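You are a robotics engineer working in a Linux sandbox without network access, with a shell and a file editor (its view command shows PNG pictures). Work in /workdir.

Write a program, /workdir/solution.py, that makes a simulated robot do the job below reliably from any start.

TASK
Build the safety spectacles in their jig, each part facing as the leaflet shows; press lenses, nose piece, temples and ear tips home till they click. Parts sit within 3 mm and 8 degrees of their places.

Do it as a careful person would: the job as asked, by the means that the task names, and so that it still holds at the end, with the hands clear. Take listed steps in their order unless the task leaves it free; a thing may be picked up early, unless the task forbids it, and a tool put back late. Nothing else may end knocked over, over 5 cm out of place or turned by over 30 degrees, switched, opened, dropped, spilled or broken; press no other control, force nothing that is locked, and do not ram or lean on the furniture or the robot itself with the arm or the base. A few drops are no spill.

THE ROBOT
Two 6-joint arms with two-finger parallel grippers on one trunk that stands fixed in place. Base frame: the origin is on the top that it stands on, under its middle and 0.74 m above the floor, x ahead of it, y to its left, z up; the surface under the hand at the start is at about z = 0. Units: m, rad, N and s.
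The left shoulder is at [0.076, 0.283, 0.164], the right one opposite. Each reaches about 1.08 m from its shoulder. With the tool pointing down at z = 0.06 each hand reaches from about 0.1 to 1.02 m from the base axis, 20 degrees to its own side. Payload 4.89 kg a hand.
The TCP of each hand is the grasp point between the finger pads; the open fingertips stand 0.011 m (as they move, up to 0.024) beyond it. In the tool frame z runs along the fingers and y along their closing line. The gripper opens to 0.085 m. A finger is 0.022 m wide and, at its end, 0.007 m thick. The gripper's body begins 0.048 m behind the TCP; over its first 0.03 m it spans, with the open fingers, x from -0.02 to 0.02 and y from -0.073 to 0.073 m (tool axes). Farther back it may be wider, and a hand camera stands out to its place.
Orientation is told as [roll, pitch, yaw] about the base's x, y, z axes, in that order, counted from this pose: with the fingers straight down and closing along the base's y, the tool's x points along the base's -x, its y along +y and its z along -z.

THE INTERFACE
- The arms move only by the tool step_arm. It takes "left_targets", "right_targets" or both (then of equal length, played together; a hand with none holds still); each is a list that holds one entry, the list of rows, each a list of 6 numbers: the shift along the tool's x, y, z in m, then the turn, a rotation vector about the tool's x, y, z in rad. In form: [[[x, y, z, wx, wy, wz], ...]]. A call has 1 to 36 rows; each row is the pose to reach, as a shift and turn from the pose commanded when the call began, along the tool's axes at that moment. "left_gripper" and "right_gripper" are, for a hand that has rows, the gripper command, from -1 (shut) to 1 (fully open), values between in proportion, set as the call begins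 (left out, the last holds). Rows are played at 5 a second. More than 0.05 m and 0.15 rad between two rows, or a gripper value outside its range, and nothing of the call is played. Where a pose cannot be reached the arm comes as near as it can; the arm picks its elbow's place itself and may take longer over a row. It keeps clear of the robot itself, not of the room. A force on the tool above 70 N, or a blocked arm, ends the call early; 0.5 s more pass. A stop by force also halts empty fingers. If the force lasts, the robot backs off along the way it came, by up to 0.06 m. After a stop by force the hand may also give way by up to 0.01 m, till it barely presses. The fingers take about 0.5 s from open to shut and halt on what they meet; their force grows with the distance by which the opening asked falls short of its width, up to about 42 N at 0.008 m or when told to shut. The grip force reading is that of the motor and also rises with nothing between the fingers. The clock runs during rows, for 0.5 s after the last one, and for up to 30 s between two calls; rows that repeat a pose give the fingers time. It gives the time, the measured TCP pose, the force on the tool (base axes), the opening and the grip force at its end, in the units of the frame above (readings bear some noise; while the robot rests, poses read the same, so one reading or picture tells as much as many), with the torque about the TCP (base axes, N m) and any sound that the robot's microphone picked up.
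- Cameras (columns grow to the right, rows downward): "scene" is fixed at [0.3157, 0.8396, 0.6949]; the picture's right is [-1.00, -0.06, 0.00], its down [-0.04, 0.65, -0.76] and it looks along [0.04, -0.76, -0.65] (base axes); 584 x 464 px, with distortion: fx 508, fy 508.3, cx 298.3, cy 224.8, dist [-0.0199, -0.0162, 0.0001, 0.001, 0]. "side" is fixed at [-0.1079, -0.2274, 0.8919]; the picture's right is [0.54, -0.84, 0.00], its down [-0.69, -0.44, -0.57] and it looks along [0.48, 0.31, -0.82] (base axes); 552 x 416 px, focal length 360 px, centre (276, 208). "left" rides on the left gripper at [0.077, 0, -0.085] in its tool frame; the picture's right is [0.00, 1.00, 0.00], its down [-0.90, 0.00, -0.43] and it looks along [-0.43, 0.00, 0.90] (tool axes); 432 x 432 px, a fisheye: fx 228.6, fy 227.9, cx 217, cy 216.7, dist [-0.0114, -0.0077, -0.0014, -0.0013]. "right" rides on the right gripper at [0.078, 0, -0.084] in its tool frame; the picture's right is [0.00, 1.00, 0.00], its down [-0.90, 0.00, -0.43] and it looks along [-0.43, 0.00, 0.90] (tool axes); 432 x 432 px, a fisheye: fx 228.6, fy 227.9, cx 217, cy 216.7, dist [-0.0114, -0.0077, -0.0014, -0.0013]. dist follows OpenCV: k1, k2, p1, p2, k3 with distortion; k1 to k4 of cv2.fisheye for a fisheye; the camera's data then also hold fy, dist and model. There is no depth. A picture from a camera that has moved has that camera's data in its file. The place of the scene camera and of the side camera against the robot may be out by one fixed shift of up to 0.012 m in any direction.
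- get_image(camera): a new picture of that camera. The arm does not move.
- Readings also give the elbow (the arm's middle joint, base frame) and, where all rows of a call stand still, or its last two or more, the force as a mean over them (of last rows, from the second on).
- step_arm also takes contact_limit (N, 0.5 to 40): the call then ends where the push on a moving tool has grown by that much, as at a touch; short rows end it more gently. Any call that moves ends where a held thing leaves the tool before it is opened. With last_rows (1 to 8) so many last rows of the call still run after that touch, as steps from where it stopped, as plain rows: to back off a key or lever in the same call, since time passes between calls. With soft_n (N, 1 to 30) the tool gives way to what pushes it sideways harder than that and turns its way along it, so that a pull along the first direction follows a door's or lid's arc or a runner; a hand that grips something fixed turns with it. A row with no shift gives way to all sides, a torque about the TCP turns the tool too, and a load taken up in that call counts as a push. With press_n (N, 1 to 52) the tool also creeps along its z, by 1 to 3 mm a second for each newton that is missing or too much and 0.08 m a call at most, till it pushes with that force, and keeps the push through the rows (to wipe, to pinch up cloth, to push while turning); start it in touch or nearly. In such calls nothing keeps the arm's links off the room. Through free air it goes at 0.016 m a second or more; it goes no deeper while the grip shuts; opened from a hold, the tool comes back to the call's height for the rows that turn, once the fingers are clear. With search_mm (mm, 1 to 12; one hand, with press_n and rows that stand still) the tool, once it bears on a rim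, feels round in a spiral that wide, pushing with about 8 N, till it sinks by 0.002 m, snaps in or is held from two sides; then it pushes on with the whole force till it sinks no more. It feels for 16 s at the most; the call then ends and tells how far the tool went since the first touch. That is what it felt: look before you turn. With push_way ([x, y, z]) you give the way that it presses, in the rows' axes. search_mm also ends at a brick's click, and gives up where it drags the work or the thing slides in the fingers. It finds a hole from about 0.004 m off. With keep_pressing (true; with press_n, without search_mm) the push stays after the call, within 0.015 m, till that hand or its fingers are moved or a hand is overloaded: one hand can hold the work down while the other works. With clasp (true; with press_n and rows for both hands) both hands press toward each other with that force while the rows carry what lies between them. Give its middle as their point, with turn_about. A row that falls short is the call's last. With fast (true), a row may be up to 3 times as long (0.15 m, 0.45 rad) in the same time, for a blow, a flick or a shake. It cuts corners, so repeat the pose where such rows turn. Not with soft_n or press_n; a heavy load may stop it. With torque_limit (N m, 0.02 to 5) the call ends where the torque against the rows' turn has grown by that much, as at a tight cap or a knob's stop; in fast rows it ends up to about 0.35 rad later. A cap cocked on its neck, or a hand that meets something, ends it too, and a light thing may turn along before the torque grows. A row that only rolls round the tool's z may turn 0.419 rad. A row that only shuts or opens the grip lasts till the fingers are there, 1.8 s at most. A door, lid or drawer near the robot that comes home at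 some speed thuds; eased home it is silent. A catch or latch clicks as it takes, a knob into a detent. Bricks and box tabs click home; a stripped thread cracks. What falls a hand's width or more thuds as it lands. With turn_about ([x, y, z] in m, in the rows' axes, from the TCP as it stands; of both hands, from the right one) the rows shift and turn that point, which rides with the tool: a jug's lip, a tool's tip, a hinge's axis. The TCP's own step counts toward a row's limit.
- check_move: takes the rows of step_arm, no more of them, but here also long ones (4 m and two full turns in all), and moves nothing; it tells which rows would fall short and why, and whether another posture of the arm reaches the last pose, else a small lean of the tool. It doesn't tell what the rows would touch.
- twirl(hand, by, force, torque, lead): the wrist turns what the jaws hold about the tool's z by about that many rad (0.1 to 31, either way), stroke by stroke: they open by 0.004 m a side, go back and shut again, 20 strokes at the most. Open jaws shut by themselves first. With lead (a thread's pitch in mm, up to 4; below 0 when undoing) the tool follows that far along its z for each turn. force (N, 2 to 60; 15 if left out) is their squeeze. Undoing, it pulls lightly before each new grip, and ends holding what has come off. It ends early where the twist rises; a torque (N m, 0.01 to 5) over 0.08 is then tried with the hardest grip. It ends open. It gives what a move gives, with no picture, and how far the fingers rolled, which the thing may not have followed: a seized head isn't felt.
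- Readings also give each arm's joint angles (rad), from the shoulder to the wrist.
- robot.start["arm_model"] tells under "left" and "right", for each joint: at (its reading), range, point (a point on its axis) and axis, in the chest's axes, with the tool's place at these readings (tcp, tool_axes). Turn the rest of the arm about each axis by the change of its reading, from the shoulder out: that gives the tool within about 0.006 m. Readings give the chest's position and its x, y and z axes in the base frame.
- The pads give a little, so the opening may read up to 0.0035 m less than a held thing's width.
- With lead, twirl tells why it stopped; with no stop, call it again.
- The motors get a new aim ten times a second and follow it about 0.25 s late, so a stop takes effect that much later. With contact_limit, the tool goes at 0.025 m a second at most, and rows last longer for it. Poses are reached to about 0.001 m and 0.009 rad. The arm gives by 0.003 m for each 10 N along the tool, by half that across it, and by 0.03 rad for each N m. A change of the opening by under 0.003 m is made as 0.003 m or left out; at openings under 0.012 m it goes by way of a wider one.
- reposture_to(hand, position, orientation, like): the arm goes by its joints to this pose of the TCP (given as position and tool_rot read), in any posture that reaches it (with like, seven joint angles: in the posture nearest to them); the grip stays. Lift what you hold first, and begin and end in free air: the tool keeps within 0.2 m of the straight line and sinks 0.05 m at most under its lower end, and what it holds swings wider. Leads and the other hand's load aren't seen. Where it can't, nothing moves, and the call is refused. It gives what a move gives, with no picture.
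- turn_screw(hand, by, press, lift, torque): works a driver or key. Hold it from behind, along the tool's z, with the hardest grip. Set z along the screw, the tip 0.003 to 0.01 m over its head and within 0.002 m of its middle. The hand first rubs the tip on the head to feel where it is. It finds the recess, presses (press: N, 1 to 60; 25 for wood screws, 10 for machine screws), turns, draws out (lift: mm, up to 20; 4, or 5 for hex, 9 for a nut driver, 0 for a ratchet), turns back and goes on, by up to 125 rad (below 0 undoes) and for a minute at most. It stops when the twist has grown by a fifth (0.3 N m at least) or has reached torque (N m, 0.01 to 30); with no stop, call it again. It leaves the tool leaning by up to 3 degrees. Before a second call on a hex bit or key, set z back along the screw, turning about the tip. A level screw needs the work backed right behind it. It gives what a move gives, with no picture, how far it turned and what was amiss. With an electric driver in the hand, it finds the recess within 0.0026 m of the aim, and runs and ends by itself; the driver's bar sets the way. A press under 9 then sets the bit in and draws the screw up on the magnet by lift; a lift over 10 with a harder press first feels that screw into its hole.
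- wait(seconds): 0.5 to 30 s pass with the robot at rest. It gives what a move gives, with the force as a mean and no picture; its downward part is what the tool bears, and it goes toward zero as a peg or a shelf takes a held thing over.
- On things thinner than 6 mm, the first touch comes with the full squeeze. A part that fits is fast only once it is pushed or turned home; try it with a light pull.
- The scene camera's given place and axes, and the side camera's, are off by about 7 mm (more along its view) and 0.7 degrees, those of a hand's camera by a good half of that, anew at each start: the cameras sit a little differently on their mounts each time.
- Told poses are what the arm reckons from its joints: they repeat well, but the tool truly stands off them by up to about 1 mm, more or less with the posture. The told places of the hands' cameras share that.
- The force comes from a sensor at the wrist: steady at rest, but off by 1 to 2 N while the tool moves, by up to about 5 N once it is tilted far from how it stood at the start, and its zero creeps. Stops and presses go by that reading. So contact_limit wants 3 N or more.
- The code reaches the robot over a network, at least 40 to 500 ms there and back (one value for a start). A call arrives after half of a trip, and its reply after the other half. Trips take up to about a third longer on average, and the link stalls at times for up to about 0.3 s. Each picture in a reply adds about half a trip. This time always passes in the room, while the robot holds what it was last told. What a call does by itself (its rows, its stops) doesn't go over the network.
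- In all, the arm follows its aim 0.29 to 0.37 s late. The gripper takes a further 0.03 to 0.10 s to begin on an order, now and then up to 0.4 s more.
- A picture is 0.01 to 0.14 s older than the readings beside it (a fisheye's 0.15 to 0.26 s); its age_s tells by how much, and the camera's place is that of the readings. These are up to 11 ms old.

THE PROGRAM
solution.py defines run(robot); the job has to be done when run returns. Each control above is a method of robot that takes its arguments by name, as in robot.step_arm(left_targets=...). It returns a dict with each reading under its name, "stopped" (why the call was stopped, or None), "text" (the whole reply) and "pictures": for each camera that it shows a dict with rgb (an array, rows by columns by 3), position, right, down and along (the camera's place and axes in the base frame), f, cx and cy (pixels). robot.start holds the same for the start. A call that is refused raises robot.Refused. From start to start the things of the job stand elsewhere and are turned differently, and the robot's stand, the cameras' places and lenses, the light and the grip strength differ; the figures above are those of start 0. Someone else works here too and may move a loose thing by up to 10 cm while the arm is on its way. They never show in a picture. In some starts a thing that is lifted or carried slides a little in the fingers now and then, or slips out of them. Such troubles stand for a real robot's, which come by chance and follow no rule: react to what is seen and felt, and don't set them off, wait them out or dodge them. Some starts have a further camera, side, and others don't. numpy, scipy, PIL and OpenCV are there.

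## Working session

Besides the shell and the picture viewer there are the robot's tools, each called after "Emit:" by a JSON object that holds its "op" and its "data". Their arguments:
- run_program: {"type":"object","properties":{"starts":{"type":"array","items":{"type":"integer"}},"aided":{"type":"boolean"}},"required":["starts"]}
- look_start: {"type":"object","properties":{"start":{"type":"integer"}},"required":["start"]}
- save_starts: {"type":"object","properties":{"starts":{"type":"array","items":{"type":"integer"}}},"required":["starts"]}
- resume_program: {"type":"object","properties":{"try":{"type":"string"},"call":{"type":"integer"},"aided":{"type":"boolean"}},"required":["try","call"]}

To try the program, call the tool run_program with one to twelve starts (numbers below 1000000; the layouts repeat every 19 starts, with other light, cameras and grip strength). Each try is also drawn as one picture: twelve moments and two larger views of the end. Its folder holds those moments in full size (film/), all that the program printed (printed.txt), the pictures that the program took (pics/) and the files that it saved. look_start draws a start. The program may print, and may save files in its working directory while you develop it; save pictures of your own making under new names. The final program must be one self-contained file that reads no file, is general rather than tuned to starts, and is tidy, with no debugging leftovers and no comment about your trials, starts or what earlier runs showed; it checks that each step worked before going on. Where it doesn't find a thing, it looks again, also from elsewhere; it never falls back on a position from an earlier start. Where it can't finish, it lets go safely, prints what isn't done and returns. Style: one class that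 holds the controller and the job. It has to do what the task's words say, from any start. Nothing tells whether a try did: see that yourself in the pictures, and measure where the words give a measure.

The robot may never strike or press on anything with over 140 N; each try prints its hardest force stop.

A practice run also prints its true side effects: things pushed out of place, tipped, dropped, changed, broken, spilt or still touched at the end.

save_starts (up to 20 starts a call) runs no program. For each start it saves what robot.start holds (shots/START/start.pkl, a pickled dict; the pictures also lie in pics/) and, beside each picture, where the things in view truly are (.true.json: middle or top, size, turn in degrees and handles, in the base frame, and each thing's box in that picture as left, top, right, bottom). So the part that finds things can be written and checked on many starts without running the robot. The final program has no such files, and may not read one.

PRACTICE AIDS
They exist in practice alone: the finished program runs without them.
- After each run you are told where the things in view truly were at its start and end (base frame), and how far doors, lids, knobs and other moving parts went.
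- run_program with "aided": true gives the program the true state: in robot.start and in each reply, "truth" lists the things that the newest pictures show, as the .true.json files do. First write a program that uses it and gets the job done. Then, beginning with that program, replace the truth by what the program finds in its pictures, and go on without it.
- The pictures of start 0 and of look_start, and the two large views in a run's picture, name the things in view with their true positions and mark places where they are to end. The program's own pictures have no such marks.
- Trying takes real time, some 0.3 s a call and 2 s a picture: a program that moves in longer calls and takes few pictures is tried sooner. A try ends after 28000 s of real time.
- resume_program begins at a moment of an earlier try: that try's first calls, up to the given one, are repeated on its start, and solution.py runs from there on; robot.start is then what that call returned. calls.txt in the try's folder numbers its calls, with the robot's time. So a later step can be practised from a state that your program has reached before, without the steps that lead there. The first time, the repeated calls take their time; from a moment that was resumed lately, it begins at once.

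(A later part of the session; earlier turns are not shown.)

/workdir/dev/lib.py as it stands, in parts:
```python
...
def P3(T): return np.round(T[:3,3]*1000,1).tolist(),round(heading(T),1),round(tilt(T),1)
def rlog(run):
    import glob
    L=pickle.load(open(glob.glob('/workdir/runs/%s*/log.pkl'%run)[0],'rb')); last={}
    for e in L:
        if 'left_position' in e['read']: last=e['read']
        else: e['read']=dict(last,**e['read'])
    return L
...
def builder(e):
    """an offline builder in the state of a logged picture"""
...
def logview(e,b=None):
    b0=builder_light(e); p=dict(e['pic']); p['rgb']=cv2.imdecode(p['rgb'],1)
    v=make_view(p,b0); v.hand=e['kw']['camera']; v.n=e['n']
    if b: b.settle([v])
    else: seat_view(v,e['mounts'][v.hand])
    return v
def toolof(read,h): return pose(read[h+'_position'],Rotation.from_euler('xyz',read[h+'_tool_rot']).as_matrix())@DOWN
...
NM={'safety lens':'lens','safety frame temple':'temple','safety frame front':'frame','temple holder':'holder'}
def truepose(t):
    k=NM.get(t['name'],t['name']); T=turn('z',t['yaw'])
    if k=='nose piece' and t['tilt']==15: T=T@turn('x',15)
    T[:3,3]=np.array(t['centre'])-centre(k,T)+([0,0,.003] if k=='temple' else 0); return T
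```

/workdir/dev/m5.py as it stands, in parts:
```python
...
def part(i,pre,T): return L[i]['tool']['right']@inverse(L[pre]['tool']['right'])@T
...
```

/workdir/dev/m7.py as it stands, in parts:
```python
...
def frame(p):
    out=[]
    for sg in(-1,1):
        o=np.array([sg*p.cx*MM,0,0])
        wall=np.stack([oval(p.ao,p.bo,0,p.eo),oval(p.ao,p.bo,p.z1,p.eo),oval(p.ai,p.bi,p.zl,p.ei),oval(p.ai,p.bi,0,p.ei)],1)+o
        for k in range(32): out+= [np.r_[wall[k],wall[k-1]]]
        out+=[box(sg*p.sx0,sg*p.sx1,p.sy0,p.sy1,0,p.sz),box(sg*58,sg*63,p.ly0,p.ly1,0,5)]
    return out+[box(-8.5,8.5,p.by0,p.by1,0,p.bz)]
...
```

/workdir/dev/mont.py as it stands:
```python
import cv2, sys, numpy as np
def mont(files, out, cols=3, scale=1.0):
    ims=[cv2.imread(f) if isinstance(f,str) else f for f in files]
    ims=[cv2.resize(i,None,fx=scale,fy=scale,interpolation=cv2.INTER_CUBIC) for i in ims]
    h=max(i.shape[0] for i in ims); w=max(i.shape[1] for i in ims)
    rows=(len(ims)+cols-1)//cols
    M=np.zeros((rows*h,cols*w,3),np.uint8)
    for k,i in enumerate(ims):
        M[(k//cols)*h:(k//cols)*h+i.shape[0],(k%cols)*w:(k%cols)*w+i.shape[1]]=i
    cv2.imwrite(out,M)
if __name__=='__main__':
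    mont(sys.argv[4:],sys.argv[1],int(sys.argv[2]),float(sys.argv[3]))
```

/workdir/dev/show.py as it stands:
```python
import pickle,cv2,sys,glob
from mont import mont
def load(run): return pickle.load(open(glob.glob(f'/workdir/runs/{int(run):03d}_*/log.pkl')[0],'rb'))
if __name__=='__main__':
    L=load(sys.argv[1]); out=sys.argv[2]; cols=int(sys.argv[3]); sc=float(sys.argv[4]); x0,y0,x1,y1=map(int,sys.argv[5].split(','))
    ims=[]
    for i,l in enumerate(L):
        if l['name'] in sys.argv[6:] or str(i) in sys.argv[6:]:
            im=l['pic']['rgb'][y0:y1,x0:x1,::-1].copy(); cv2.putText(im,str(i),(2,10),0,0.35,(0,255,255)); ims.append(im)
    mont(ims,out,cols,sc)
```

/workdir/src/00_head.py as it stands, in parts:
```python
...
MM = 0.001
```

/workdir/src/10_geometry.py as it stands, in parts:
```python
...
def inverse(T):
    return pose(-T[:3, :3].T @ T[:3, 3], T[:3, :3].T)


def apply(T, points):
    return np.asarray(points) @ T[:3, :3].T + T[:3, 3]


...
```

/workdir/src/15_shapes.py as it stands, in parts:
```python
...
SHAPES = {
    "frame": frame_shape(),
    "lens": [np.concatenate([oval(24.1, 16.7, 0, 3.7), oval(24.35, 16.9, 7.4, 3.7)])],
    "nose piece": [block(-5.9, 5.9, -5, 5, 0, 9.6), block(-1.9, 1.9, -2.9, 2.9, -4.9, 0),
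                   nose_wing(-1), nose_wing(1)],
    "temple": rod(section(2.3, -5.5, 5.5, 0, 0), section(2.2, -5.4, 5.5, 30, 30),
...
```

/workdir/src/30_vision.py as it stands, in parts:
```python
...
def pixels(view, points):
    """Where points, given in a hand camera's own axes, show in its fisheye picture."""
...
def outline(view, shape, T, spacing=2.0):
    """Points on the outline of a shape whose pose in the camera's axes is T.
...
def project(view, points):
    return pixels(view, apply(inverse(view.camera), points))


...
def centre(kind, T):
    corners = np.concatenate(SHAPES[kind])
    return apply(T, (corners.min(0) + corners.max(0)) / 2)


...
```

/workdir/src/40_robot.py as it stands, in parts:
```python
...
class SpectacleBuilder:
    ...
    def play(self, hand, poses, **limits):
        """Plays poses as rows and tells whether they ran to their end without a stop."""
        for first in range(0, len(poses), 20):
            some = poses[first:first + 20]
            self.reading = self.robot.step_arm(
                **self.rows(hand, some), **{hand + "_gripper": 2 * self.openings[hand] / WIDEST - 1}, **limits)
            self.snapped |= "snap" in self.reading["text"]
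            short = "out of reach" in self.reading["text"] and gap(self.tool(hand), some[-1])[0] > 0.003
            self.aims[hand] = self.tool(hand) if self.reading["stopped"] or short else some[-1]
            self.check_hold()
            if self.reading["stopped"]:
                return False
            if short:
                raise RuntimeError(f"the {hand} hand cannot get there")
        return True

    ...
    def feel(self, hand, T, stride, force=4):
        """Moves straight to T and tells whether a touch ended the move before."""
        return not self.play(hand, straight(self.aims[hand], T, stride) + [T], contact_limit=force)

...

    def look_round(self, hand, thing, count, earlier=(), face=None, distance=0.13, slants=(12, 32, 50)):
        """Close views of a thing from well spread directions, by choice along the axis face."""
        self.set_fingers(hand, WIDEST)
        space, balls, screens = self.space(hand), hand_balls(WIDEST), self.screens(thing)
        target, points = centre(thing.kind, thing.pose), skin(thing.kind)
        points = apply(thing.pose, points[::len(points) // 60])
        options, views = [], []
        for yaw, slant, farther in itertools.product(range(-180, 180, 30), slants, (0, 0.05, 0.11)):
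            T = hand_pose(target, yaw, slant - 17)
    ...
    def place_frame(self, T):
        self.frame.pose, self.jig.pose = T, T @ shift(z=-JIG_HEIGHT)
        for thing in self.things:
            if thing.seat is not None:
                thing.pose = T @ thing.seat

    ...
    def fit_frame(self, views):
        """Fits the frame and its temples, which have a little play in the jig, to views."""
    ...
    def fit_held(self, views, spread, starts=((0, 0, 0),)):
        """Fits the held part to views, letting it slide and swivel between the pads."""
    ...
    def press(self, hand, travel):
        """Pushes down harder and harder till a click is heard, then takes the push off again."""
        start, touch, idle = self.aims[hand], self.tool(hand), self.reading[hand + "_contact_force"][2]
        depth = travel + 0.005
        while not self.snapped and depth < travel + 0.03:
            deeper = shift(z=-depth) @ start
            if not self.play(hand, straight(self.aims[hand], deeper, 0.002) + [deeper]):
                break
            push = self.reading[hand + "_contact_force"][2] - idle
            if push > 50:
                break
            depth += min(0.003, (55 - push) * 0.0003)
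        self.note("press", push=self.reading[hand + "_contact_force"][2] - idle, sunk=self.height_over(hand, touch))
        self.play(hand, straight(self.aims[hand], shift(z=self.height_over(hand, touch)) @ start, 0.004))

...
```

```bash
cd /workdir/dev; cat > tq.py <<'E'
from lib import *
for run in sys.argv[1:]:
    L=rlog(run); last=None
    for i,e in enumerate(L):
        if 'pic' in e: last=e; continue
        r=e['read']; kw=e['kw']
        if e['call']=='step_arm' and 'contact_limit' in kw and r['stopped'] and last and last.get('held') and last['held']['kind'] in('lens','nose piece','temple') and last['where'][-2] in ('line_up','look_round') and e['n']-last['n']<9:
            h=last['held']['hand']; k=last['held']['kind']; p=L[i-1]['read']
            T=toolof(r,h); tr=[t for t in r.get('truth') or [] if NM.get(t['name'],t['name'])==k]; fr=[t for x in L[max(0,i-12):i+12] for t in x['read'].get('truth') or [] if 'front' in t['name']]
            t=min(tr,key=lambda t:norm(np.array(t['centre'])-T[:3,3])) if tr else None
            print(run,e['n'],k[:4],h[0],'toolx',np.round(T[:2,0],1),'F',np.round(np.subtract(r[h+'_contact_force'],p[h+'_contact_force']),1),'Tq',np.round(np.subtract(r[h+'_torque'],p[h+'_torque']),3),t and (t['centre'],t['yaw'],t['tilt']),fr and fr[0]['centre'])
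E
python tq.py 020_start0 020_start1 020_start2 020_start3 | cut -c1-200; python - <<'E'
from lib import *
L=rlog('020_start3'); print(L[132]['read']['text'])
E
```

```text
020_start0 88 lens l toolx [ 0. -1.] F [ 0.2  0.  -0.9] Tq [ 0.01  0.03 -0.01] ([0.3, 0.182, 0.034], -90.0, 0) [0.3, 0.15, 0.03]
020_start0 93 lens l toolx [ 0. -1.] F [-1.   0.9  1.5] Tq [-0.15 -0.09  0.02] ([0.3, 0.182, 0.033], -90.0, 0) [0.3, 0.15, 0.03]
020_start0 126 lens l toolx [-0.  1.] F [-1.   0.6  1.6] Tq [-0.08 -0.15  0.  ] ([0.301, 0.117, 0.033], -90.0, 1) [0.3, 0.149, 0.03]
020_start0 131 lens l toolx [-0.  1.] F [0.1 0.3 1.2] Tq [-0.06  0.    0.02] ([0.301, 0.117, 0.033], -90.0, 0) [0.3, 0.149, 0.03]
020_start0 166 nose l toolx [-1. -0.] F [-1.1 -0.9  0. ] Tq [ 0.13 -0.17 -0.01] ([0.301, 0.15, 0.039], -90.0, 2) [0.3, 0.15, 0.03]
020_start0 183 nose l toolx [-1. -0.] F [ 0.8 -0.4  0.5] Tq [0.06 0.1  0.  ] ([0.301, 0.15, 0.037], -90.0, 2) [0.3, 0.15, 0.03]
020_start0 218 temp l toolx [-1. -0.] F [0.  0.1 0.1] Tq [-0.02 -0.02 -0.01] ([0.308, 0.217, 0.094], -90.0, 0) [0.3, 0.15, 0.03]
020_start0 237 temp l toolx [-1. -0.] F [-0.4  0.5  1.3] Tq [-0.09 -0.07  0.  ] ([0.309, 0.217, 0.09], -90.0, 0) [0.3, 0.15, 0.03]
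020_start0 277 temp l toolx [-1. -0.] F [-0.2 -0.8  0.7] Tq [ 0.1  -0.06  0.01] ([0.309, 0.083, 0.09], -89.0, 1) [0.3, 0.15, 0.03]
020_start1 94 lens l toolx [-0.  1.] F [-0.2 -0.6  1. ] Tq [ 0.1  -0.04  0.01] ([0.3, -0.017, 0.033], -90.0, 1) [0.3, -0.05, 0.03]
020_start1 99 lens l toolx [-0.  1.] F [ 0.4 -0.5  1.3] Tq [0.08 0.07 0.04] ([0.3, -0.017, 0.033], -90.0, 0) [0.3, -0.05, 0.03]
020_start1 141 lens l toolx [ 0. -1.] F [-0.4 -0.1  0.5] Tq [-0.01 -0.05  0.01] ([0.3, -0.087, 0.036], -90.0, 1) [0.3, -0.05, 0.03]
020_start1 213 lens r toolx [0. 1.] F [-0.2  0.3  1.7] Tq [-0.03 -0.02 -0.01] ([0.3, -0.082, 0.033], -91.0, 2) [0.3, -0.05, 0.03]
020_start1 218 lens r toolx [0. 1.] F [0.2 0.  0.8] Tq [-0.01  0.01 -0.01] ([0.299, -0.082, 0.033], -91.0, 0) [0.3, -0.05, 0.03]
020_start1 254 nose l toolx [-0.9  0. ] F [0.1 0.3 1.3] Tq [-0.03 -0.03  0.  ] ([0.301, -0.05, 0.037], -91.0, 2) [0.3, -0.049, 0.03]
020_start1 270 nose l toolx [0.2 0.9] F [ 0.3 -0.2  0.4] Tq [ 0.01 -0.02  0.01] ([0.195, 0.23, 0.006], 166.0, 14) [0.3, -0.049, 0.03]
020_start1 340 nose l toolx [-0.9  0. ] F [0.6 0.4 0.3] Tq [-0.07  0.08  0.06] ([0.3, -0.05, 0.037], -91.0, 2) [0.3, -0.049, 0.03]
020_start1 378 temp r toolx [-1.  0.] F [-0.2  0.2  0.7] Tq [-0.02 -0.01  0.  ] ([0.31, 0.016, 0.09], -90.0, 0) [0.3, -0.05, 0.03]
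020_start1 417 temp r toolx [-1.  0.] F [0.  0.  1.4] Tq [ 0.02 -0.01  0.01] ([0.308, -0.117, 0.09], -91.0, 0) [0.3, -0.05, 0.03]
020_start2 94 lens l toolx [ 0. -1.] F [0.4 1.  1.3] Tq [-0.1   0.07 -0.01] ([0.25, 0.082, 0.033], -90.0, 1) [0.25, 0.05, 0.03]
020_start2 99 lens l toolx [ 0. -1.] F [-0.3  0.3  0.7] Tq [-0.03 -0.03  0.02] ([0.25, 0.082, 0.033], -90.0, 0) [0.25, 0.05, 0.03]
020_start2 131 lens l toolx [-0. -1.] F [-0.7 -0.1  0.6] Tq [ 0.03 -0.1  -0.04] ([0.25, 0.015, 0.036], -90.0, 0) [0.25, 0.05, 0.03]
020_start2 143 lens l toolx [ 0. -1.] F [0.1 0.1 2.4] Tq [0.   0.04 0.02] ([0.25, 0.016, 0.033], -90.0, 0) [0.25, 0.05, 0.03]
020_start2 291 nose l toolx [-1.  0.] F [ 0.6 -0.5  0.4] Tq [0.05 0.12 0.02] ([0.25, 0.049, 0.037], -90.0, 0) [0.25, 0.05, 0.03]
020_start2 339 temp r toolx [-1.  0.] F [ 0.4 -0.5 -0.2] Tq [ 0.09  0.06 -0.02] ([0.258, 0.116, 0.09], -90.0, 0) [0.25, 0.05, 0.03]
020_start2 389 temp r toolx [-1. -0.] F [-0.1 -0.3  0.8] Tq [ 0.05  0.02 -0.02] ([0.26, -0.017, 0.09], -90.0, 1) [0.25, 0.05, 0.03]
020_start3 95 lens l toolx [0. 1.] F [0.5 1.2 0.6] Tq [-0.17  0.08  0.03] ([0.3, 0.033, 0.033], -90.0, 1) [0.3, 0.0, 0.03]
020_start3 100 lens l toolx [0. 1.] F [0.2 0.  0.9] Tq [0.   0.01 0.02] ([0.3, 0.033, 0.033], -90.0, 0) [0.3, 0.0, 0.03]
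020_start3 133 lens l toolx [ 0. -1.] F [ 0.2 -0.1  1.1] Tq [ 0.03 -0.01  0.01] ([0.301, -0.037, 0.036], -90.0, 1) [0.3, 0.0, 0.03]
020_start3 150 lens l toolx [ 0. -1.] F [0.3 0.4 1.4] Tq [-0.04  0.05  0.  ] ([0.3, -0.036, 0.038], -90.0, 5) [0.3, 0.0, 0.03]
020_start3 157 lens l toolx [-0. -1.] F [ 0.2 -0.3  0.1] Tq [ 0.07  0.02 -0.01] ([0.302, -0.036, 0.037], -90.0, 3) [0.3, 0.0, 0.03]
020_start3 164 lens l toolx [-0. -1.] F [0.  0.3 0.5] Tq [-0.05  0.    0.01] ([0.299, -0.037, 0.037], -90.0, 3) [0.3, 0.0, 0.03]
020_start3 181 lens l toolx [-0. -1.] F [-0.2 -1.4 -0.4] Tq [ 0.02 -0.02 -0.01] ([0.3, -0.034, 0.037], -90.0, 8) [0.3, 0.0, 0.03]
020_start3 188 lens l toolx [-0. -1.] F [ 0.3 -0.6  1.1] Tq [0.05 0.04 0.  ] ([0.3, -0.033, 0.035], -90.0, 8) [0.3, 0.0, 0.03]
020_start3 193 lens l toolx [ 0.3 -1. ] F [0.6 0.  0.6] Tq [-0.01  0.08  0.01] ([0.247, 0.16, 0.027], -74.0, 7) [0.3, -0.001, 0.03]
020_start3 267 lens l toolx [0. 1.] F [ 0.4 -0.3  0.6] Tq [0.04 0.05 0.01] ([0.3, -0.031, 0.038], -90.0, 4) [0.3, 0.0, 0.03]
020_start3 283 lens l toolx [0. 1.] F [ 0.1 -0.2  0.1] Tq [ 0.03 -0.02  0.04] ([0.3, -0.032, 0.036], -90.0, 4) [0.3, 0.0, 0.03]
020_start3 290 lens l toolx [0. 1.] F [-0.1 -0.3  0.6] Tq [ 0.02 -0.01 -0.01] ([0.302, -0.031, 0.038], -90.0, 4) [0.3, 0.0, 0.03]
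020_start3 297 lens l toolx [0. 1.] F [-0.4  0.4  1.1] Tq [-0.07 -0.05  0.  ] ([0.298, -0.03, 0.037], -90.0, 4) [0.3, 0.0, 0.03]
020_start3 313 lens l toolx [0. 1.] F [0.2 0.1 0.5] Tq [-0.04  0.03 -0.03] ([0.3, -0.032, 0.036], -90.0, 4) [0.3, 0.0, 0.03]
020_start3 320 lens l toolx [0. 1.] F [0.  0.4 0.4] Tq [-0.03  0.03  0.01] ([0.3, -0.029, 0.038], -90.0, 4) [0.3, 0.0, 0.03]
020_start3 325 lens l toolx [-0.3  1. ] F [ 0.3 -0.4  0.3] Tq [ 0.01  0.02 -0.01] ([0.247, 0.163, 0.026], -75.0, 5) [0.3, 0.0, 0.03]
020_start3 390 lens l toolx [0. 1.] F [-0.1  1.   1.5] Tq [-0.13 -0.03  0.01] ([0.3, -0.032, 0.033], -90.0, 2) [0.3, 0.0, 0.03]
020_start3 395 lens l toolx [0. 1.] F [ 0.5 -0.3  1.3] Tq [ 0.05  0.06 -0.01] ([0.3, -0.033, 0.033], -90.0, 0) [0.3, 0.0, 0.03]
020_start3 429 nose l toolx [-1.  0.] F [0.4 0.2 1.6] Tq [ 0.02  0.05 -0.02] ([0.302, 0.0, 0.037], -90.0, 1) [0.3, 0.0, 0.03]
020_start3 511 temp r toolx [-1. -0.] F [-0.7  0.5  0.3] Tq [-0.11 -0.07  0.  ] ([0.309, 0.067, 0.09], -90.0, 0) [0.3, 0.0, 0.03]
020_start3 550 temp r toolx [-1. -0.] F [-0.7  0.2  1.3] Tq [-0.06 -0.07  0.  ] ([0.309, -0.065, 0.094], -90.0, 0) [0.3, 0.0, 0.03]
020_start3 569 temp r toolx [-1. -0.] F [-0.4 -1.3  0.3] Tq [ 0.18 -0.06 -0.01] ([0.309, -0.065, 0.094], -90.0, 1) [0.3, 0.0, 0.03]
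time: 264.4
left_position: [0.3, -0.0378, 0.0587]
left_tool_rot: [0.002, 0.005, 1.571]
left_contact_force: [0.4, -0.1, 0.9]
left_torque: [0.02, 0.03, 0.02]
left_width: 0.0339
left_grasp_force: 39.4
left_joint angles: [0.824, 0.278, 0.0, 2.061, 2.34, 1.566, 2.393]
left_elbow: [0.1338, 0.33, 0.5731]
right_position: [0.4998, -0.4201, 0.4196]
right_tool_rot: [0.004, 0.0, 0.002]
right_contact_force: [-1.1, -0.4, -1.1]
right_torque: [0.06, -0.14, 0.01]
right_width: 0.085
right_grasp_force: 0.0
right_joint angles: [-0.312, -0.154, 0.0, 1.525, 1.37, 1.567, -0.312]
right_elbow: [-0.0, -0.3929, 0.584]
left joints allow a turn about the tool's z of: [5.411, -0.524]
chest position: [0.0001, 0.0001, 0.1639]
chest axes: [[1.0, 0.0, 0.0], [0.0, 1.0, 0.0], [0.0, 0.0, 1.0]]
stopped in row 6 (left hand): the force on the tool changed by as much as was asked; the commanded pose now lies on the row's line, as far along as the tool got
```

```bash
cd /workdir/dev; grep -E '^ +(92|130|137|255|387) (frame|held)' ../runs/020_start3/notes.txt; grep -E '^ +(91|128|138) (frame|held)' ../runs/020_start1/notes.txt; grep -E 'calib' ../runs/020_start3/notes.txt;  cat > hv.py <<'E'
"""hv.py RUN n...: held views, zoomed, with the fits redone"""
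from lib import *
L=rlog(sys.argv[1]); ims=[]
for n in map(int,sys.argv[2:]):
    e=[x for x in L if 'pic' in x and x['n']<=n][-1]; b=builder(e); v=logview(e,b); sc=3.2
    F=b.fit_frame([v]); print(n,'frame',P3(b.frame.pose),'->',P3(F)); b.place_frame(F)
    f=b.fit_held([v],(0.5,0.4)); print('  held',P3(b.held.part.pose),'->',P3(f.pose),[(t['centre']) for t in e['read']['truth'] if NM.get(t['name'],t['name']) in(b.held.part.kind,'frame')])
    im=cv2.resize(np.clip(v.rgb[:,:,::-1],0,255).astype(np.uint8),None,fx=sc,fy=sc,interpolation=cv2.INTER_CUBIC)
    for k,T,c in (('frame',F,(0,255,255)),(b.held.part.kind,f.pose,(255,0,255))):
        T=inverse(v.camera)@T; i,j,s,_=outline(v,SHAPES[k],T,3); C=np.concatenate(SHAPES[k])
        for p in pixels(v,apply(T,C[i]+s*(C[j]-C[i]))): cv2.circle(im,tuple(np.rint((p+.5)*sc-.5).astype(int)),1,c,-1)
    ims.append(im[int(150*sc):int(370*sc),int(130*sc):int(300*sc)])
mont(ims,'../v/a.png',min(3,len(ims)))
E
python hv.py 020_start3 92 130 255
```

```text
  92 frame sup 0.90 n 284 moved [0.3, 0.0, 0.3, -0.2, -0.0, -1.0]  
  92 held sup 0.74 n 119 moved [0.6, -1.1, -0.3, 3.8, -0.4, 0.2] err [0.0, -2.0, -0.5] y0 t-1 
  130 frame sup 0.86 n 223 moved [0.5, -1.2, -1.0, -0.2, 0.1, 3.0]  
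  130 held sup 0.61 n 109 moved [0.7, 1.1, 0.2, -2.9, -0.1, -0.1] err [-0.3, 1.4, -0.7] y180 t-1 
  137 frame sup 0.82 n 228 moved [0.0, 0.9, 0.2, -0.1, -0.0, -1.5]  
  137 held sup 0.56 n 106 moved [0.3, 1.1, 0.2, -2.9, -0.1, -0.1] err [0.1, 1.5, -0.3] y180 t-1 
  255 frame sup 0.83 n 318 moved [-0.6, 0.4, 0.9, 0.6, -0.1, -1.2]  
  255 held sup 0.65 n 125 moved [0.0, -1.7, 0.4, -0.6, -0.2, 0.3] err [-0.9, -1.6, 0.4] y0 t-2 
  387 frame sup 0.87 n 312 moved [0.2, 0.1, -0.2, -0.0, 0.0, 1.2]  
  387 held sup 0.71 n 126 moved [0.4, -1.0, -0.3, 3.0, -0.6, 0.8] err [-1.1, -2.4, -1.0] y0 t-2 
  91 frame sup 0.88 n 285 moved [-0.0, -0.2, 0.1, 0.4, 0.0, -0.2]  
  91 held sup 0.60 n 126 moved [-0.1, -0.4, -0.4, 0.9, -0.1, -0.1] err [-0.8, 0.0, -0.7] y0 t-1 
  128 frame sup 0.87 n 226 moved [0.4, 0.4, -0.2, -0.8, -0.0, -1.6]  
  128 held sup 0.31 n 126 moved [-0.1, 1.6, 0.2, -1.3, -0.1, -0.3] err [-0.8, 2.5, -0.0] y180 t-1 
  31 calib sup 0.66 n 813 moved [3.1, 4.2, 0.0, 0.0, 0.0, -4.2]  
  31 calib sup 0.58 n 802 moved [-2.4, -1.1, 0.0, 0.0, 0.0, -4.9]  
  49 calib sup 0.76 n 3128 moved [-0.6, -0.1, 0.0, 0.0, 0.0, 2.0]  
  67 calib sup 0.79 n 3580 moved [-1.7, -1.1, 0.0, 0.0, 0.0, -1.5]  
92 frame ([299.4, -1.3, 26.0], np.float64(-90.1), np.float64(0.0)) -> ([299.7, -1.3, 26.4], np.float64(-90.2), np.float64(0.0))
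  held ([298.4, 32.1, 59.1], np.float64(-90.2), np.float64(0.1)) -> ([299.0, 31.1, 58.8], np.float64(-90.2), np.float64(0.3)) [[0.299, 0.033, 0.063], [0.249, 0.161, 0.025], [0.3, 0.0, 0.03]]
130 frame ([299.7, -1.3, 26.3], np.float64(-90.2), np.float64(0.0)) -> ([300.1, -2.4, 25.3], np.float64(-90.0), np.float64(0.0))
  held ([300.0, -33.7, 59.4], np.float64(90.0), np.float64(0.2)) -> ([300.6, -32.6, 59.6], np.float64(89.9), np.float64(0.2)) [[0.3, 0.033, 0.031], [0.301, -0.034, 0.064], [0.3, 0.0, 0.03]]
255 frame ([300.3, -1.7, 25.3], np.float64(-90.2), np.float64(0.0)) -> ([299.7, -1.4, 26.2], np.float64(-90.2), np.float64(0.0))
  held ([300.1, -34.9, 59.2], np.float64(-90.2), np.float64(0.4)) -> ([300.1, -36.6, 59.7], np.float64(-90.2), np.float64(0.4)) [[0.3, 0.033, 0.031], [0.301, -0.035, 0.063], [0.3, 0.0, 0.03]]
```

View /workdir/v/a.png

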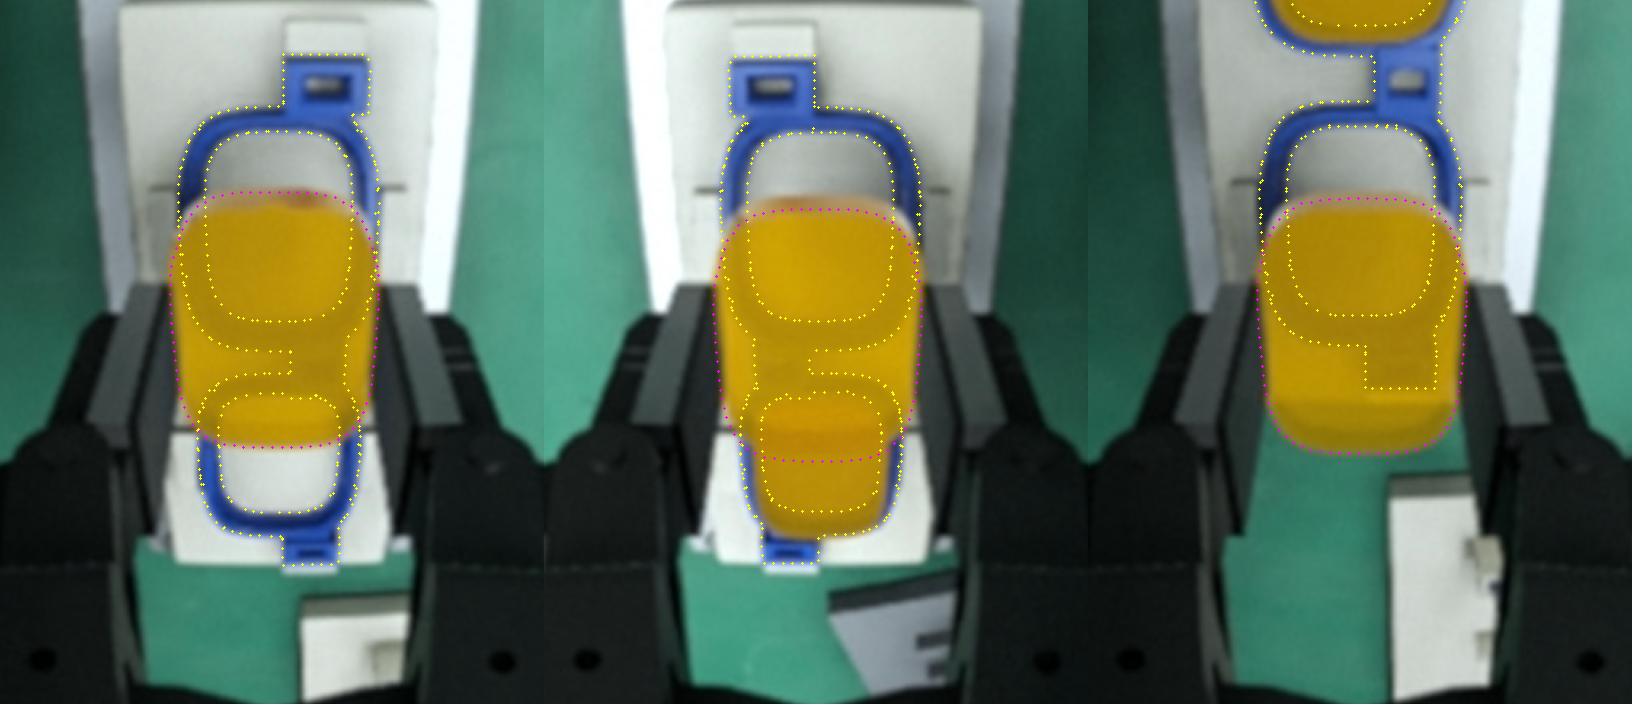

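```bash
cd /workdir/dev; cat > zv.py <<'E'
"""zv.py kind half(mm) RUN:n ...: zoomed crops round the believed part nearest to the picture's middle"""
from lib import *
import os
kind=sys.argv[1]; half=float(sys.argv[2])*MM; ims=[]; Ls={}; S=int(os.environ.get('S',380))
for a in sys.argv[3:]:
    run,n=a.split(':'); L=Ls.get(run) or Ls.setdefault(run,rlog(run)); e=[x for x in L if 'pic' in x and x['n']<=int(n)][-1]; v=logview(e)
    c=[t for t in e['things'] if t['kind']==kind]; t=min(c,key=lambda t:norm(project(v,centre(kind,t['pose']))-v.centre-[0,30]) + 300*norm(centre(kind,t['pose'])-v.camera[:3,3]))
    q=apply(inverse(v.camera),centre(kind,t['pose'])); u=pixels(v,q); r=int(228*half/norm(q)); sc=S/(2*r)
    im=cv2.resize(cv2.getRectSubPix(v.rgb[:,:,::-1].copy(),(2*r,2*r),tuple(u)),(S,S),interpolation=cv2.INTER_CUBIC); im=np.clip(im,0,255).astype(np.uint8)
    if not os.environ.get('RAW'):
        T=inverse(v.camera)@t['pose']; i,j,s,_=outline(v,SHAPES[kind],T,3); C=np.concatenate(SHAPES[kind])
        for p in pixels(v,apply(T,C[i]+s*(C[j]-C[i]))): cv2.circle(im,tuple(np.rint((p-u)*sc+S/2-.5).astype(int)),1,(255,0,255),-1)
    cv2.putText(im,'%s %d %s'%(run[-6:],e['n'],v.hand[0]),(4,14),0,.45,(255,255,255)); ims.append(im)
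mont(ims,'../v/a.png',min(len(ims),1600//S))
E
python - <<'E'
from lib import *
for r in ('020_start3','020_start1'):
    L=rlog(r); print([(e['n'],e['where'][-3][:5]) for e in L[:185] if 'pic' in e and e['n']>68])
E
python zv.py lens 34 020_start3:72 020_start3:76 020_start3:79 020_start3:84 020_start3:141 020_start3:145 020_start1:133 020_start1:136
```

```text
[(70, 'exami'), (74, 'exami'), (77, 'exami'), (84, 'do_st'), (92, 'enter'), (109, 'exami'), (113, 'exami'), (116, 'exami'), (122, 'do_st'), (130, 'enter'), (137, 'enter'), (141, 'watch'), (144, 'watch'), (154, 'enter'), (161, 'enter'), (168, 'enter'), (172, 'watch'), (175, 'watch'), (185, 'enter')]
[(69, 'exami'), (73, 'exami'), (76, 'exami'), (83, 'do_st'), (91, 'enter'), (107, 'exami'), (110, 'exami'), (114, 'exami'), (120, 'do_st'), (128, 'enter'), (132, 'watch'), (135, 'watch'), (160, 'build'), (163, 'build'), (167, 'build'), (170, 'build'), (176, 'build'), (179, 'build'), (183, 'build')]
```

View /workdir/v/a.png

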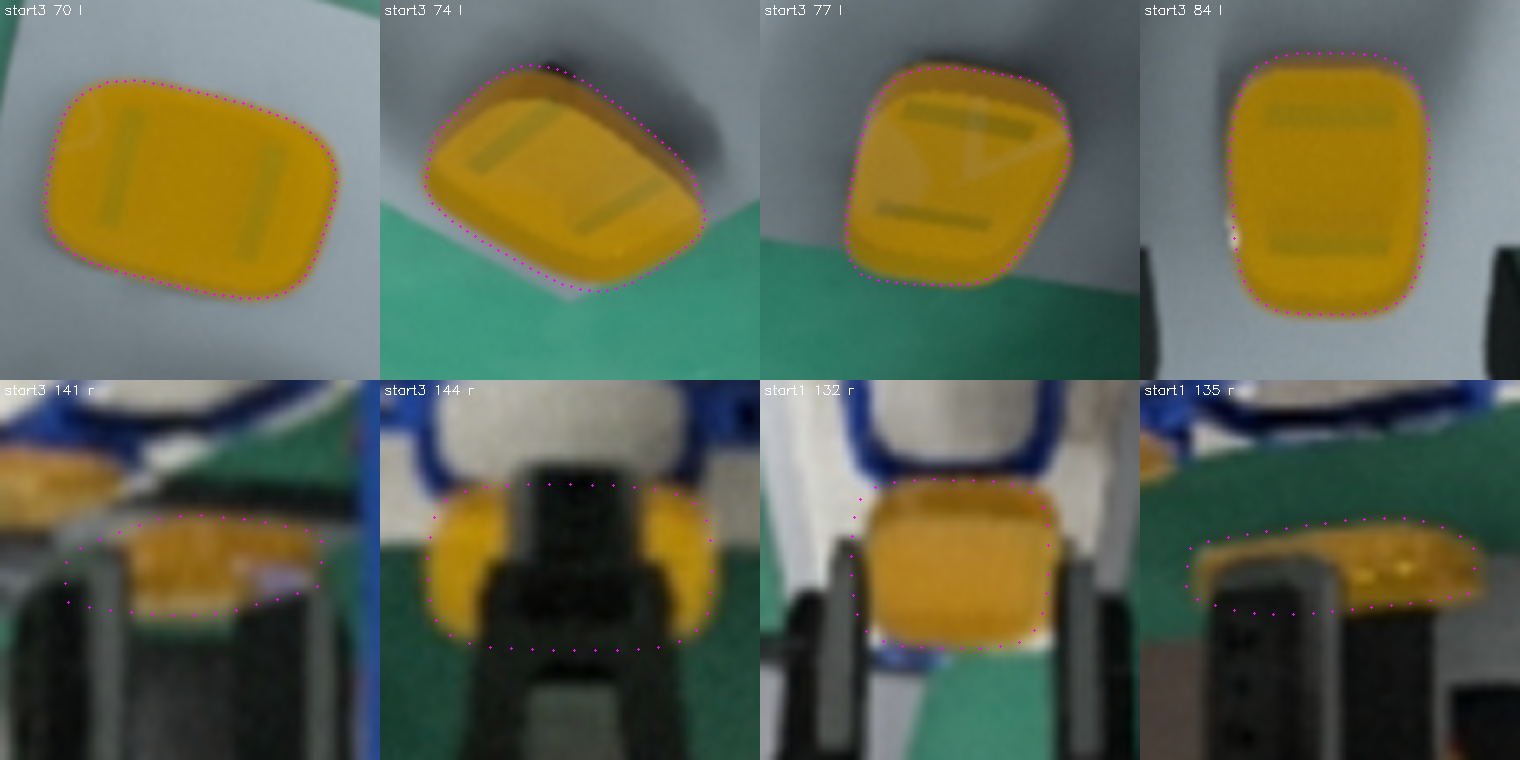

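```bash
cd /workdir; cat > dev/x_head.py <<'E'
import numpy as np
def show(tag,r,h,name):
    tr=[(t['centre'],t['yaw'],t['tilt']) for t in r.get('truth') or [] if name in t['name'] or 'front' in t['name']]
    ex=[l[:150] for l in r['text'].split('\n') if not l.startswith(('left_','right_','chest','time','left joints','right joints'))]
    print(tag,'%.0fs'%r['time'],r[h+'_position'],r[h+'_contact_force'],r[h+'_width'],ex,tr)
def go(robot,h,rows,**k): return robot.step_arm(**{h+'_targets':[[list(map(float,r))+[0.]*(6-len(r)) for r in rows]]},**k)
E
cat dev/x_head.py - > solution.py <<'E'
def run(robot):
    h='left'; show('start',robot.start,h,'lens')
    r=go(robot,h,[[0,0,0]]*3,press_n=12,search_mm=5); show('search',r,h,'lens')
    r=robot.get_image(camera=h)
    r=go(robot,h,[[0,0,0]]*3); show('after',r,h,'lens')
E
```

```text
(no output)
```

Emit:
{"op": "resume_program", "data": {"try": "020_start3", "call": 133, "aided": true}}

```text
start 3: the program ran to its end; ended at 274 s after 3 calls; force stops 0; side effects: wj front is still touched; wj eye1 is still touched; picture: runs/021_start3/film.png
truly, at the start (base frame, m): side shield middle [0.228, -0.349, 0.017], turned -124.0 degrees; side shield middle [0.396, -0.042, 0.017], turned -8.0 degrees; nose piece middle [0.196, 0.031, 0.006], turned 82.0 degrees; safety lens middle [0.224, 0.247, 0.025], turned -74.0 degrees; safety frame temple middle [0.346, -0.159, 0.066], turned -88.0 degrees; ear tip middle [0.345, -0.28, 0.034], turned -88.0 degrees; safety lens middle [0.249, 0.161, 0.025], turned -74.0 degrees; safety frame temple middle [0.418, -0.157, 0.066], turned -88.0 degrees; ear tip middle [0.416, -0.277, 0.034], turned -88.0 degrees; leaflet middle [0.619, 0.064, 0.133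], turned -93.0 degrees; sealed poly bag box middle [0.68, -0.52, 0.035], turned -93.0 degrees; temple holder middle [0.382, -0.218, 0.015], turned -88.0 degrees; safety frame front middle [0.3, 0.0, 0.03], turned -90.0 degrees
truly, at the end (base frame, m): side shield middle [0.228, -0.349, 0.017], turned -124.0 degrees; side shield middle [0.396, -0.042, 0.017], turned -8.0 degrees; nose piece middle [0.196, 0.031, 0.006], turned 82.0 degrees; safety lens middle [0.3, 0.033, 0.031], turned -91.0 degrees; safety frame temple middle [0.346, -0.159, 0.066], turned -88.0 degrees; ear tip middle [0.345, -0.28, 0.034], turned -88.0 degrees; safety lens middle [0.299, -0.036, 0.034], turned -89.0 degrees; safety frame temple middle [0.418, -0.157, 0.066], turned -88.0 degrees; ear tip middle [0.416, -0.277, 0.034], turned -88.0 degrees; safety frame front middle [0.3, 0.0, 0.03], turned -91.0 degrees; temple holder middle [0.382, -0.218, 0.015], turned -88.0 degrees; lens rest middle [0.208, 0.196, 0.011], turned -74.0 degrees; leaflet middle [0.619, 0.064, 0.133], turned -93.0 degrees; steel test ball middle [0.366, 0.384, 0.012], turned -118.0 degrees; odds tin middle [0.366, 0.384, 0.009], turned -118.0 degrees; sealed poly bag box middle [0.68, -0.52, 0.035], turned -93.0 degrees
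start 264s [0.2998, -0.0378, 0.0586] [0.4, -0.1, 0.9] 0.0339 ["stopped in row 6 (left hand): the force on the tool changed by as much as was asked; the commanded pose now lies on the row's line, as far along as th"] [([0.3, 0.033, 0.031], -90.0, 0), ([0.301, -0.037, 0.036], -90.0, 1), ([0.3, 0.0, 0.03], -90.0, 0), ([0.208, 0.196, 0.011], -74.0, 0)]
search 272s [0.2987, -0.0368, 0.0557] [0.5, -0.1, 1.0] 0.0339 ['the left tool went since the first touch: [-0.0012, 0.0011, -0.0029]', 'stopped in row 3 (left hand): it sank and bears again, or is held from two sides; the commanded pose is now the measured one'] [([0.3, 0.033, 0.031], -91.0, 0), ([0.299, -0.036, 0.034], -89.0, 7), ([0.3, 0.0, 0.03], -91.0, 0), ([0.208, 0.196, 0.011], -74.0, 0)]
after 274s [0.2987, -0.0369, 0.0557] [0.5, -0.5, 0.3] 0.0339 [] [([0.3, 0.033, 0.031], -91.0, 0), ([0.299, -0.036, 0.034], -89.0, 7), ([0.3, 0.0, 0.03], -91.0, 0), ([0.208, 0.196, 0.011], -74.0, 0)]
```

```bash
cd /workdir; cat dev/x_head.py - > solution.py <<'E'
def run(robot):
    h='left'; show('start',robot.start,h,'safety lens')
    r=go(robot,h,[[0,0,.001*k] for k in range(1,4)]+[[0,0,.003]]*2); show('dip',r,h,'safety lens')
    r=go(robot,h,[[-.0005*k,0,0] for k in range(1,17)],contact_limit=6); show('slide',r,h,'safety lens')
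    r=go(robot,h,[[0,0,.001*k] for k in range(1,5)]+[[0,0,.004]]*2); show('down',r,h,'safety lens')
    r=go(robot,h,[[0,0,.001*k] for k in range(1,4)]+[[0,0,.003]]*2); show('down',r,h,'safety lens')
    r=go(robot,h,[[0,0,.001*k] for k in range(1,4)]+[[0,0,.003]]*2); show('down',r,h,'safety lens')
E
```

```text
(no output)
```

Emit:
{"op": "resume_program", "data": {"try": "020_start3", "call": 133, "aided": true}}

```text
start 3: the program ran to its end; ended at 276 s after 5 calls; force stops 0; side effects: wj front is still touched; wj eye1 is still touched; picture: runs/022_start3/film.png
truly, at the start (base frame, m): side shield middle [0.228, -0.349, 0.017], turned -124.0 degrees; side shield middle [0.396, -0.042, 0.017], turned -8.0 degrees; nose piece middle [0.196, 0.031, 0.006], turned 82.0 degrees; safety lens middle [0.224, 0.247, 0.025], turned -74.0 degrees; safety frame temple middle [0.346, -0.159, 0.066], turned -88.0 degrees; ear tip middle [0.345, -0.28, 0.034], turned -88.0 degrees; safety lens middle [0.249, 0.161, 0.025], turned -74.0 degrees; safety frame temple middle [0.418, -0.157, 0.066], turned -88.0 degrees; ear tip middle [0.416, -0.277, 0.034], turned -88.0 degrees; leaflet middle [0.619, 0.064, 0.133], turned -93.0 degrees; sealed poly bag box middle [0.68, -0.52, 0.035], turned -93.0 degrees; temple holder middle [0.382, -0.218, 0.015], turned -88.0 degrees; safety frame front middle [0.3, 0.0, 0.03], turned -90.0 degrees
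truly, at the end (base frame, m): side shield middle [0.228, -0.349, 0.017], turned -124.0 degrees; side shield middle [0.396, -0.042, 0.017], turned -8.0 degrees; nose piece middle [0.196, 0.031, 0.006], turned 82.0 degrees; safety lens middle [0.3, 0.033, 0.031], turned -90.0 degrees; safety frame temple middle [0.346, -0.159, 0.066], turned -88.0 degrees; ear tip middle [0.345, -0.28, 0.034], turned -88.0 degrees; safety lens middle [0.301, -0.032, 0.033], turned -90.0 degrees; safety frame temple middle [0.418, -0.157, 0.066], turned -88.0 degrees; ear tip middle [0.416, -0.277, 0.034], turned -88.0 degrees; safety frame front middle [0.3, 0.0, 0.03], turned -90.0 degrees; temple holder middle [0.382, -0.218, 0.015], turned -88.0 degrees; lens rest middle [0.208, 0.196, 0.011], turned -74.0 degrees; leaflet middle [0.619, 0.064, 0.133], turned -93.0 degrees; steel test ball middle [0.366, 0.384, 0.012], turned -118.0 degrees; odds tin middle [0.366, 0.384, 0.009], turned -118.0 degrees; sealed poly bag box middle [0.68, -0.52, 0.035], turned -93.0 degrees
start 264s [0.2998, -0.0378, 0.0586] [0.4, -0.1, 0.9] 0.0339 ["stopped in row 6 (left hand): the force on the tool changed by as much as was asked; the commanded pose now lies on the row's line, as far along as th"] [([0.3, 0.033, 0.031], -90.0, 0), ([0.301, -0.037, 0.036], -90.0, 1), ([0.3, 0.0, 0.03], -90.0, 0)]
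dip 266s [0.2999, -0.0379, 0.0584] [-0.9, 1.6, 8.0] 0.0339 [] [([0.3, 0.032, 0.031], -90.0, 0), ([0.301, -0.037, 0.036], -90.0, 1), ([0.3, -0.001, 0.03], -90.0, 0)]
slide 270s [0.2998, -0.0332, 0.0562] [0.2, -1.1, 0.1] 0.0339 ["stopped in row 14 (left hand): the force on the tool changed by as much as was asked; the commanded pose now lies on the row's line, as far along as t"] [([0.3, 0.034, 0.032], -90.0, 0), ([0.3, -0.032, 0.034], -90.0, 2), ([0.3, 0.001, 0.031], -90.0, 0)]
down 272s [0.3, -0.0333, 0.0554] [-1.3, 1.9, 11.0] 0.0339 [] [([0.3, 0.033, 0.031], -90.0, 0), ([0.301, -0.032, 0.033], -90.0, 2), ([0.3, 0.0, 0.03], -90.0, 0)]
down 274s [0.3, -0.0333, 0.0554] [-2.5, 2.8, 16.1] 0.0339 [] [([0.3, 0.033, 0.031], -90.0, 0), ([0.301, -0.032, 0.033], -90.0, 2), ([0.3, 0.0, 0.03], -90.0, 0)]
down 276s [0.3, -0.0333, 0.0553] [-3.8, 4.7, 23.7] 0.0339 [] [([0.3, 0.033, 0.031], -90.0, 0), ([0.301, -0.032, 0.033], -90.0, 2), ([0.3, 0.0, 0.03], -90.0, 0)]
```

```bash
cd /workdir
cd dev; cat truth.py | head -30; python - <<'E'
import json,glob,numpy as np
for s in range(19):
    T={}
    for f in glob.glob('/workdir/shots/%d/pics/*.true.json'%s):
        d=json.load(open(f)); d=d if isinstance(d,list) else d.get('things',d)
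        for t in d: T[(t['name'],tuple(t.get('centre',())))]=t
    def f(n): return [(*np.round(np.array(k[1])*1000).astype(int).tolist(),int(t['yaw']),t.get('tilt')) for k,t in sorted(T.items()) if k[0]==n]
    print(s,'F',f('safety frame front'),'L',f('leaflet'),'S',f('side shield'),'N',f('nose piece'),'nl',len(f('safety lens')),len(f('safety frame temple')),len(f('ear tip')))
E
```

```text
import json,glob
def truth(i):
    T={}
    for f in glob.glob(f'/workdir/shots/{i}/pics/*.true.json'):
        for t in json.load(open(f))['things']:
            T[(t['name'],tuple(t.get('centre',t.get('top',()))))]=t
    return [T[k] for k in sorted(T)]
if __name__=='__main__':
  seen=set()
  ab={'ear tip':'tip','leaflet':'leaf','nose piece':'nose','safety frame temple':'tem','safety lens':'lens','side shield':'sh','temple holder':'hold','lens rest':'rest','safety frame front':'front'}
  for i in range(20):
    s=[]
    for t in truth(i):
        if t['name'] not in ab or 'size' not in t:
            if t['name'] not in seen: print('   NEW',t); seen.add(t['name'])
            continue
        if ab[t['name']] in('tip','tem','lens'): continue
        s.append(f"{ab[t['name']]}({t['centre'][0]*1000:.0f},{t['centre'][1]*1000:.0f},{t['centre'][2]*1000:.0f}|{t['yaw']:.0f})")
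    print(i,' '.join(s))
0 F [] L [(555, 65, 133, -92, 0)] S [(180, 41, 17, -112, 0), (184, -105, 17, 89, 0)] N [(222, 96, 6, 90, 15)] nl 2 2 2
1 F [(300, -50, 30, -90, 0)] L [(633, -19, 133, -89, 0)] S [(187, -292, 17, 57, 0), (398, -237, 29, 99, 0)] N [(196, 229, 6, 166, 15)] nl 2 2 2
2 F [] L [(563, 19, 133, -87, 0)] S [(146, -92, 17, 86, 0), (173, -237, 17, 172, 0)] N [(409, 82, 6, -84, 15)] nl 2 2 2
3 F [(300, 0, 30, -90, 0)] L [(619, 64, 133, -93, 0)] S [(228, -349, 17, -124, 0), (396, -42, 17, -8, 0)] N [(196, 31, 6, 82, 15)] nl 2 2 2
4 F [(200, 100, 30, -90, 0)] L [(532, 65, 133, -96, 0)] S [(174, 228, 5, 139, 90), (266, -138, 17, 1, 0)] N [(420, 379, 6, 163, 15)] nl 2 2 2
5 F [] L [(501, -25, 133, -93, 0)] S [(103, 67, 17, -160, 0), (272, 107, 5, 146, 90)] N [(316, 162, 6, -111, 15)] nl 2 2 2
6 F [] L [(595, 24, 133, -87, 0)] S [(346, 40, 25, 167, 0), (462, -197, 4, 125, 90)] N [(450, 100, 6, -51, 15)] nl 2 2 2
7 F [(300, 100, 30, -90, 0)] L [(555, 92, 133, -89, 0)] S [(401, 30, 17, 31, 0), (414, -177, 17, 6, 0)] N [(175, 252, 11, 147, 19)] nl 2 2 2
8 F [(250, 50, 30, -90, 0)] L [(524, 90, 133, -90, 0)] S [(193, 95, 22, 51, 16), (314, -61, 17, 134, 0)] N [(140, -20, 6, 20, 15)] nl 2 2 2
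9 F [(300, 0, 30, -90, 0)] L [(596, 0, 133, -88, 0)] S [(216, -307, 29, 111, 0), (383, 103, 17, 71, 0)] N [(375, -101, 6, 78, 15)] nl 2 2 2
10 F [(300, 50, 30, -90, 0)] L [(587, 34, 133, -88, 0)] S [(308, -73, 9, -93, 74), (333, -306, 17, 104, 0)] N [(215, -6, 6, -7, 15)] nl 2 2 2
11 F [(250, 0, 30, -90, 0)] L [(530, 114, 133, -108, 0)] S [(163, -320, 17, -31, 0), (377, -208, 17, -96, 0)] N [(145, 18, 6, -8, 15)] nl 2 2 2
12 F [] L [(518, -88, 133, -90, 0)] S [(260, -92, 25, -89, 0), (348, -179, 17, 129, 0)] N [(85, 27, 6, -96, 15)] nl 2 2 2
13 F [(300, 100, 30, -90, 0)] L [(610, 66, 133, -88, 0)] S [(216, -100, 29, -48, 0), (425, -59, 17, 38, 0)] N [(187, 104, 6, 134, 15)] nl 2 2 2
14 F [] L [(600, -13, 133, -90, 0)] S [(384, 9, 17, 75, 0), (391, -69, 17, 180, 0)] N [(386, 77, 6, -142, 15)] nl 2 2 2
15 F [(300, 0, 30, -90, 0)] L [(637, -20, 133, -91, 0)] S [(359, -3, 17, -162, 0), (450, -97, 17, -69, 0)] N [(431, 96, 6, 29, 15)] nl 2 2 2
16 F [] L [(599, 206, 133, -88, 0)] S [(208, -242, 17, -43, 0), (283, -266, 17, -38, 0)] N [(135, 118, 6, 177, 15)] nl 2 2 2
17 F [(250, 0, 30, -90, 0)] L [(567, 16, 133, -77, 0)] S [(317, 109, 17, -166, 0), (361, -193, 17, 144, 0)] N [(376, -34, 6, 39, 15)] nl 2 2 2
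18 F [(300, 0, 30, -90, 0)] L [(597, 97, 133, -100, 0)] S [(225, -152, 17, -38, 0), (396, -222, 29, 4, 0)] N [(401, -19, 6, 43, 15)] nl 2 2 2
```

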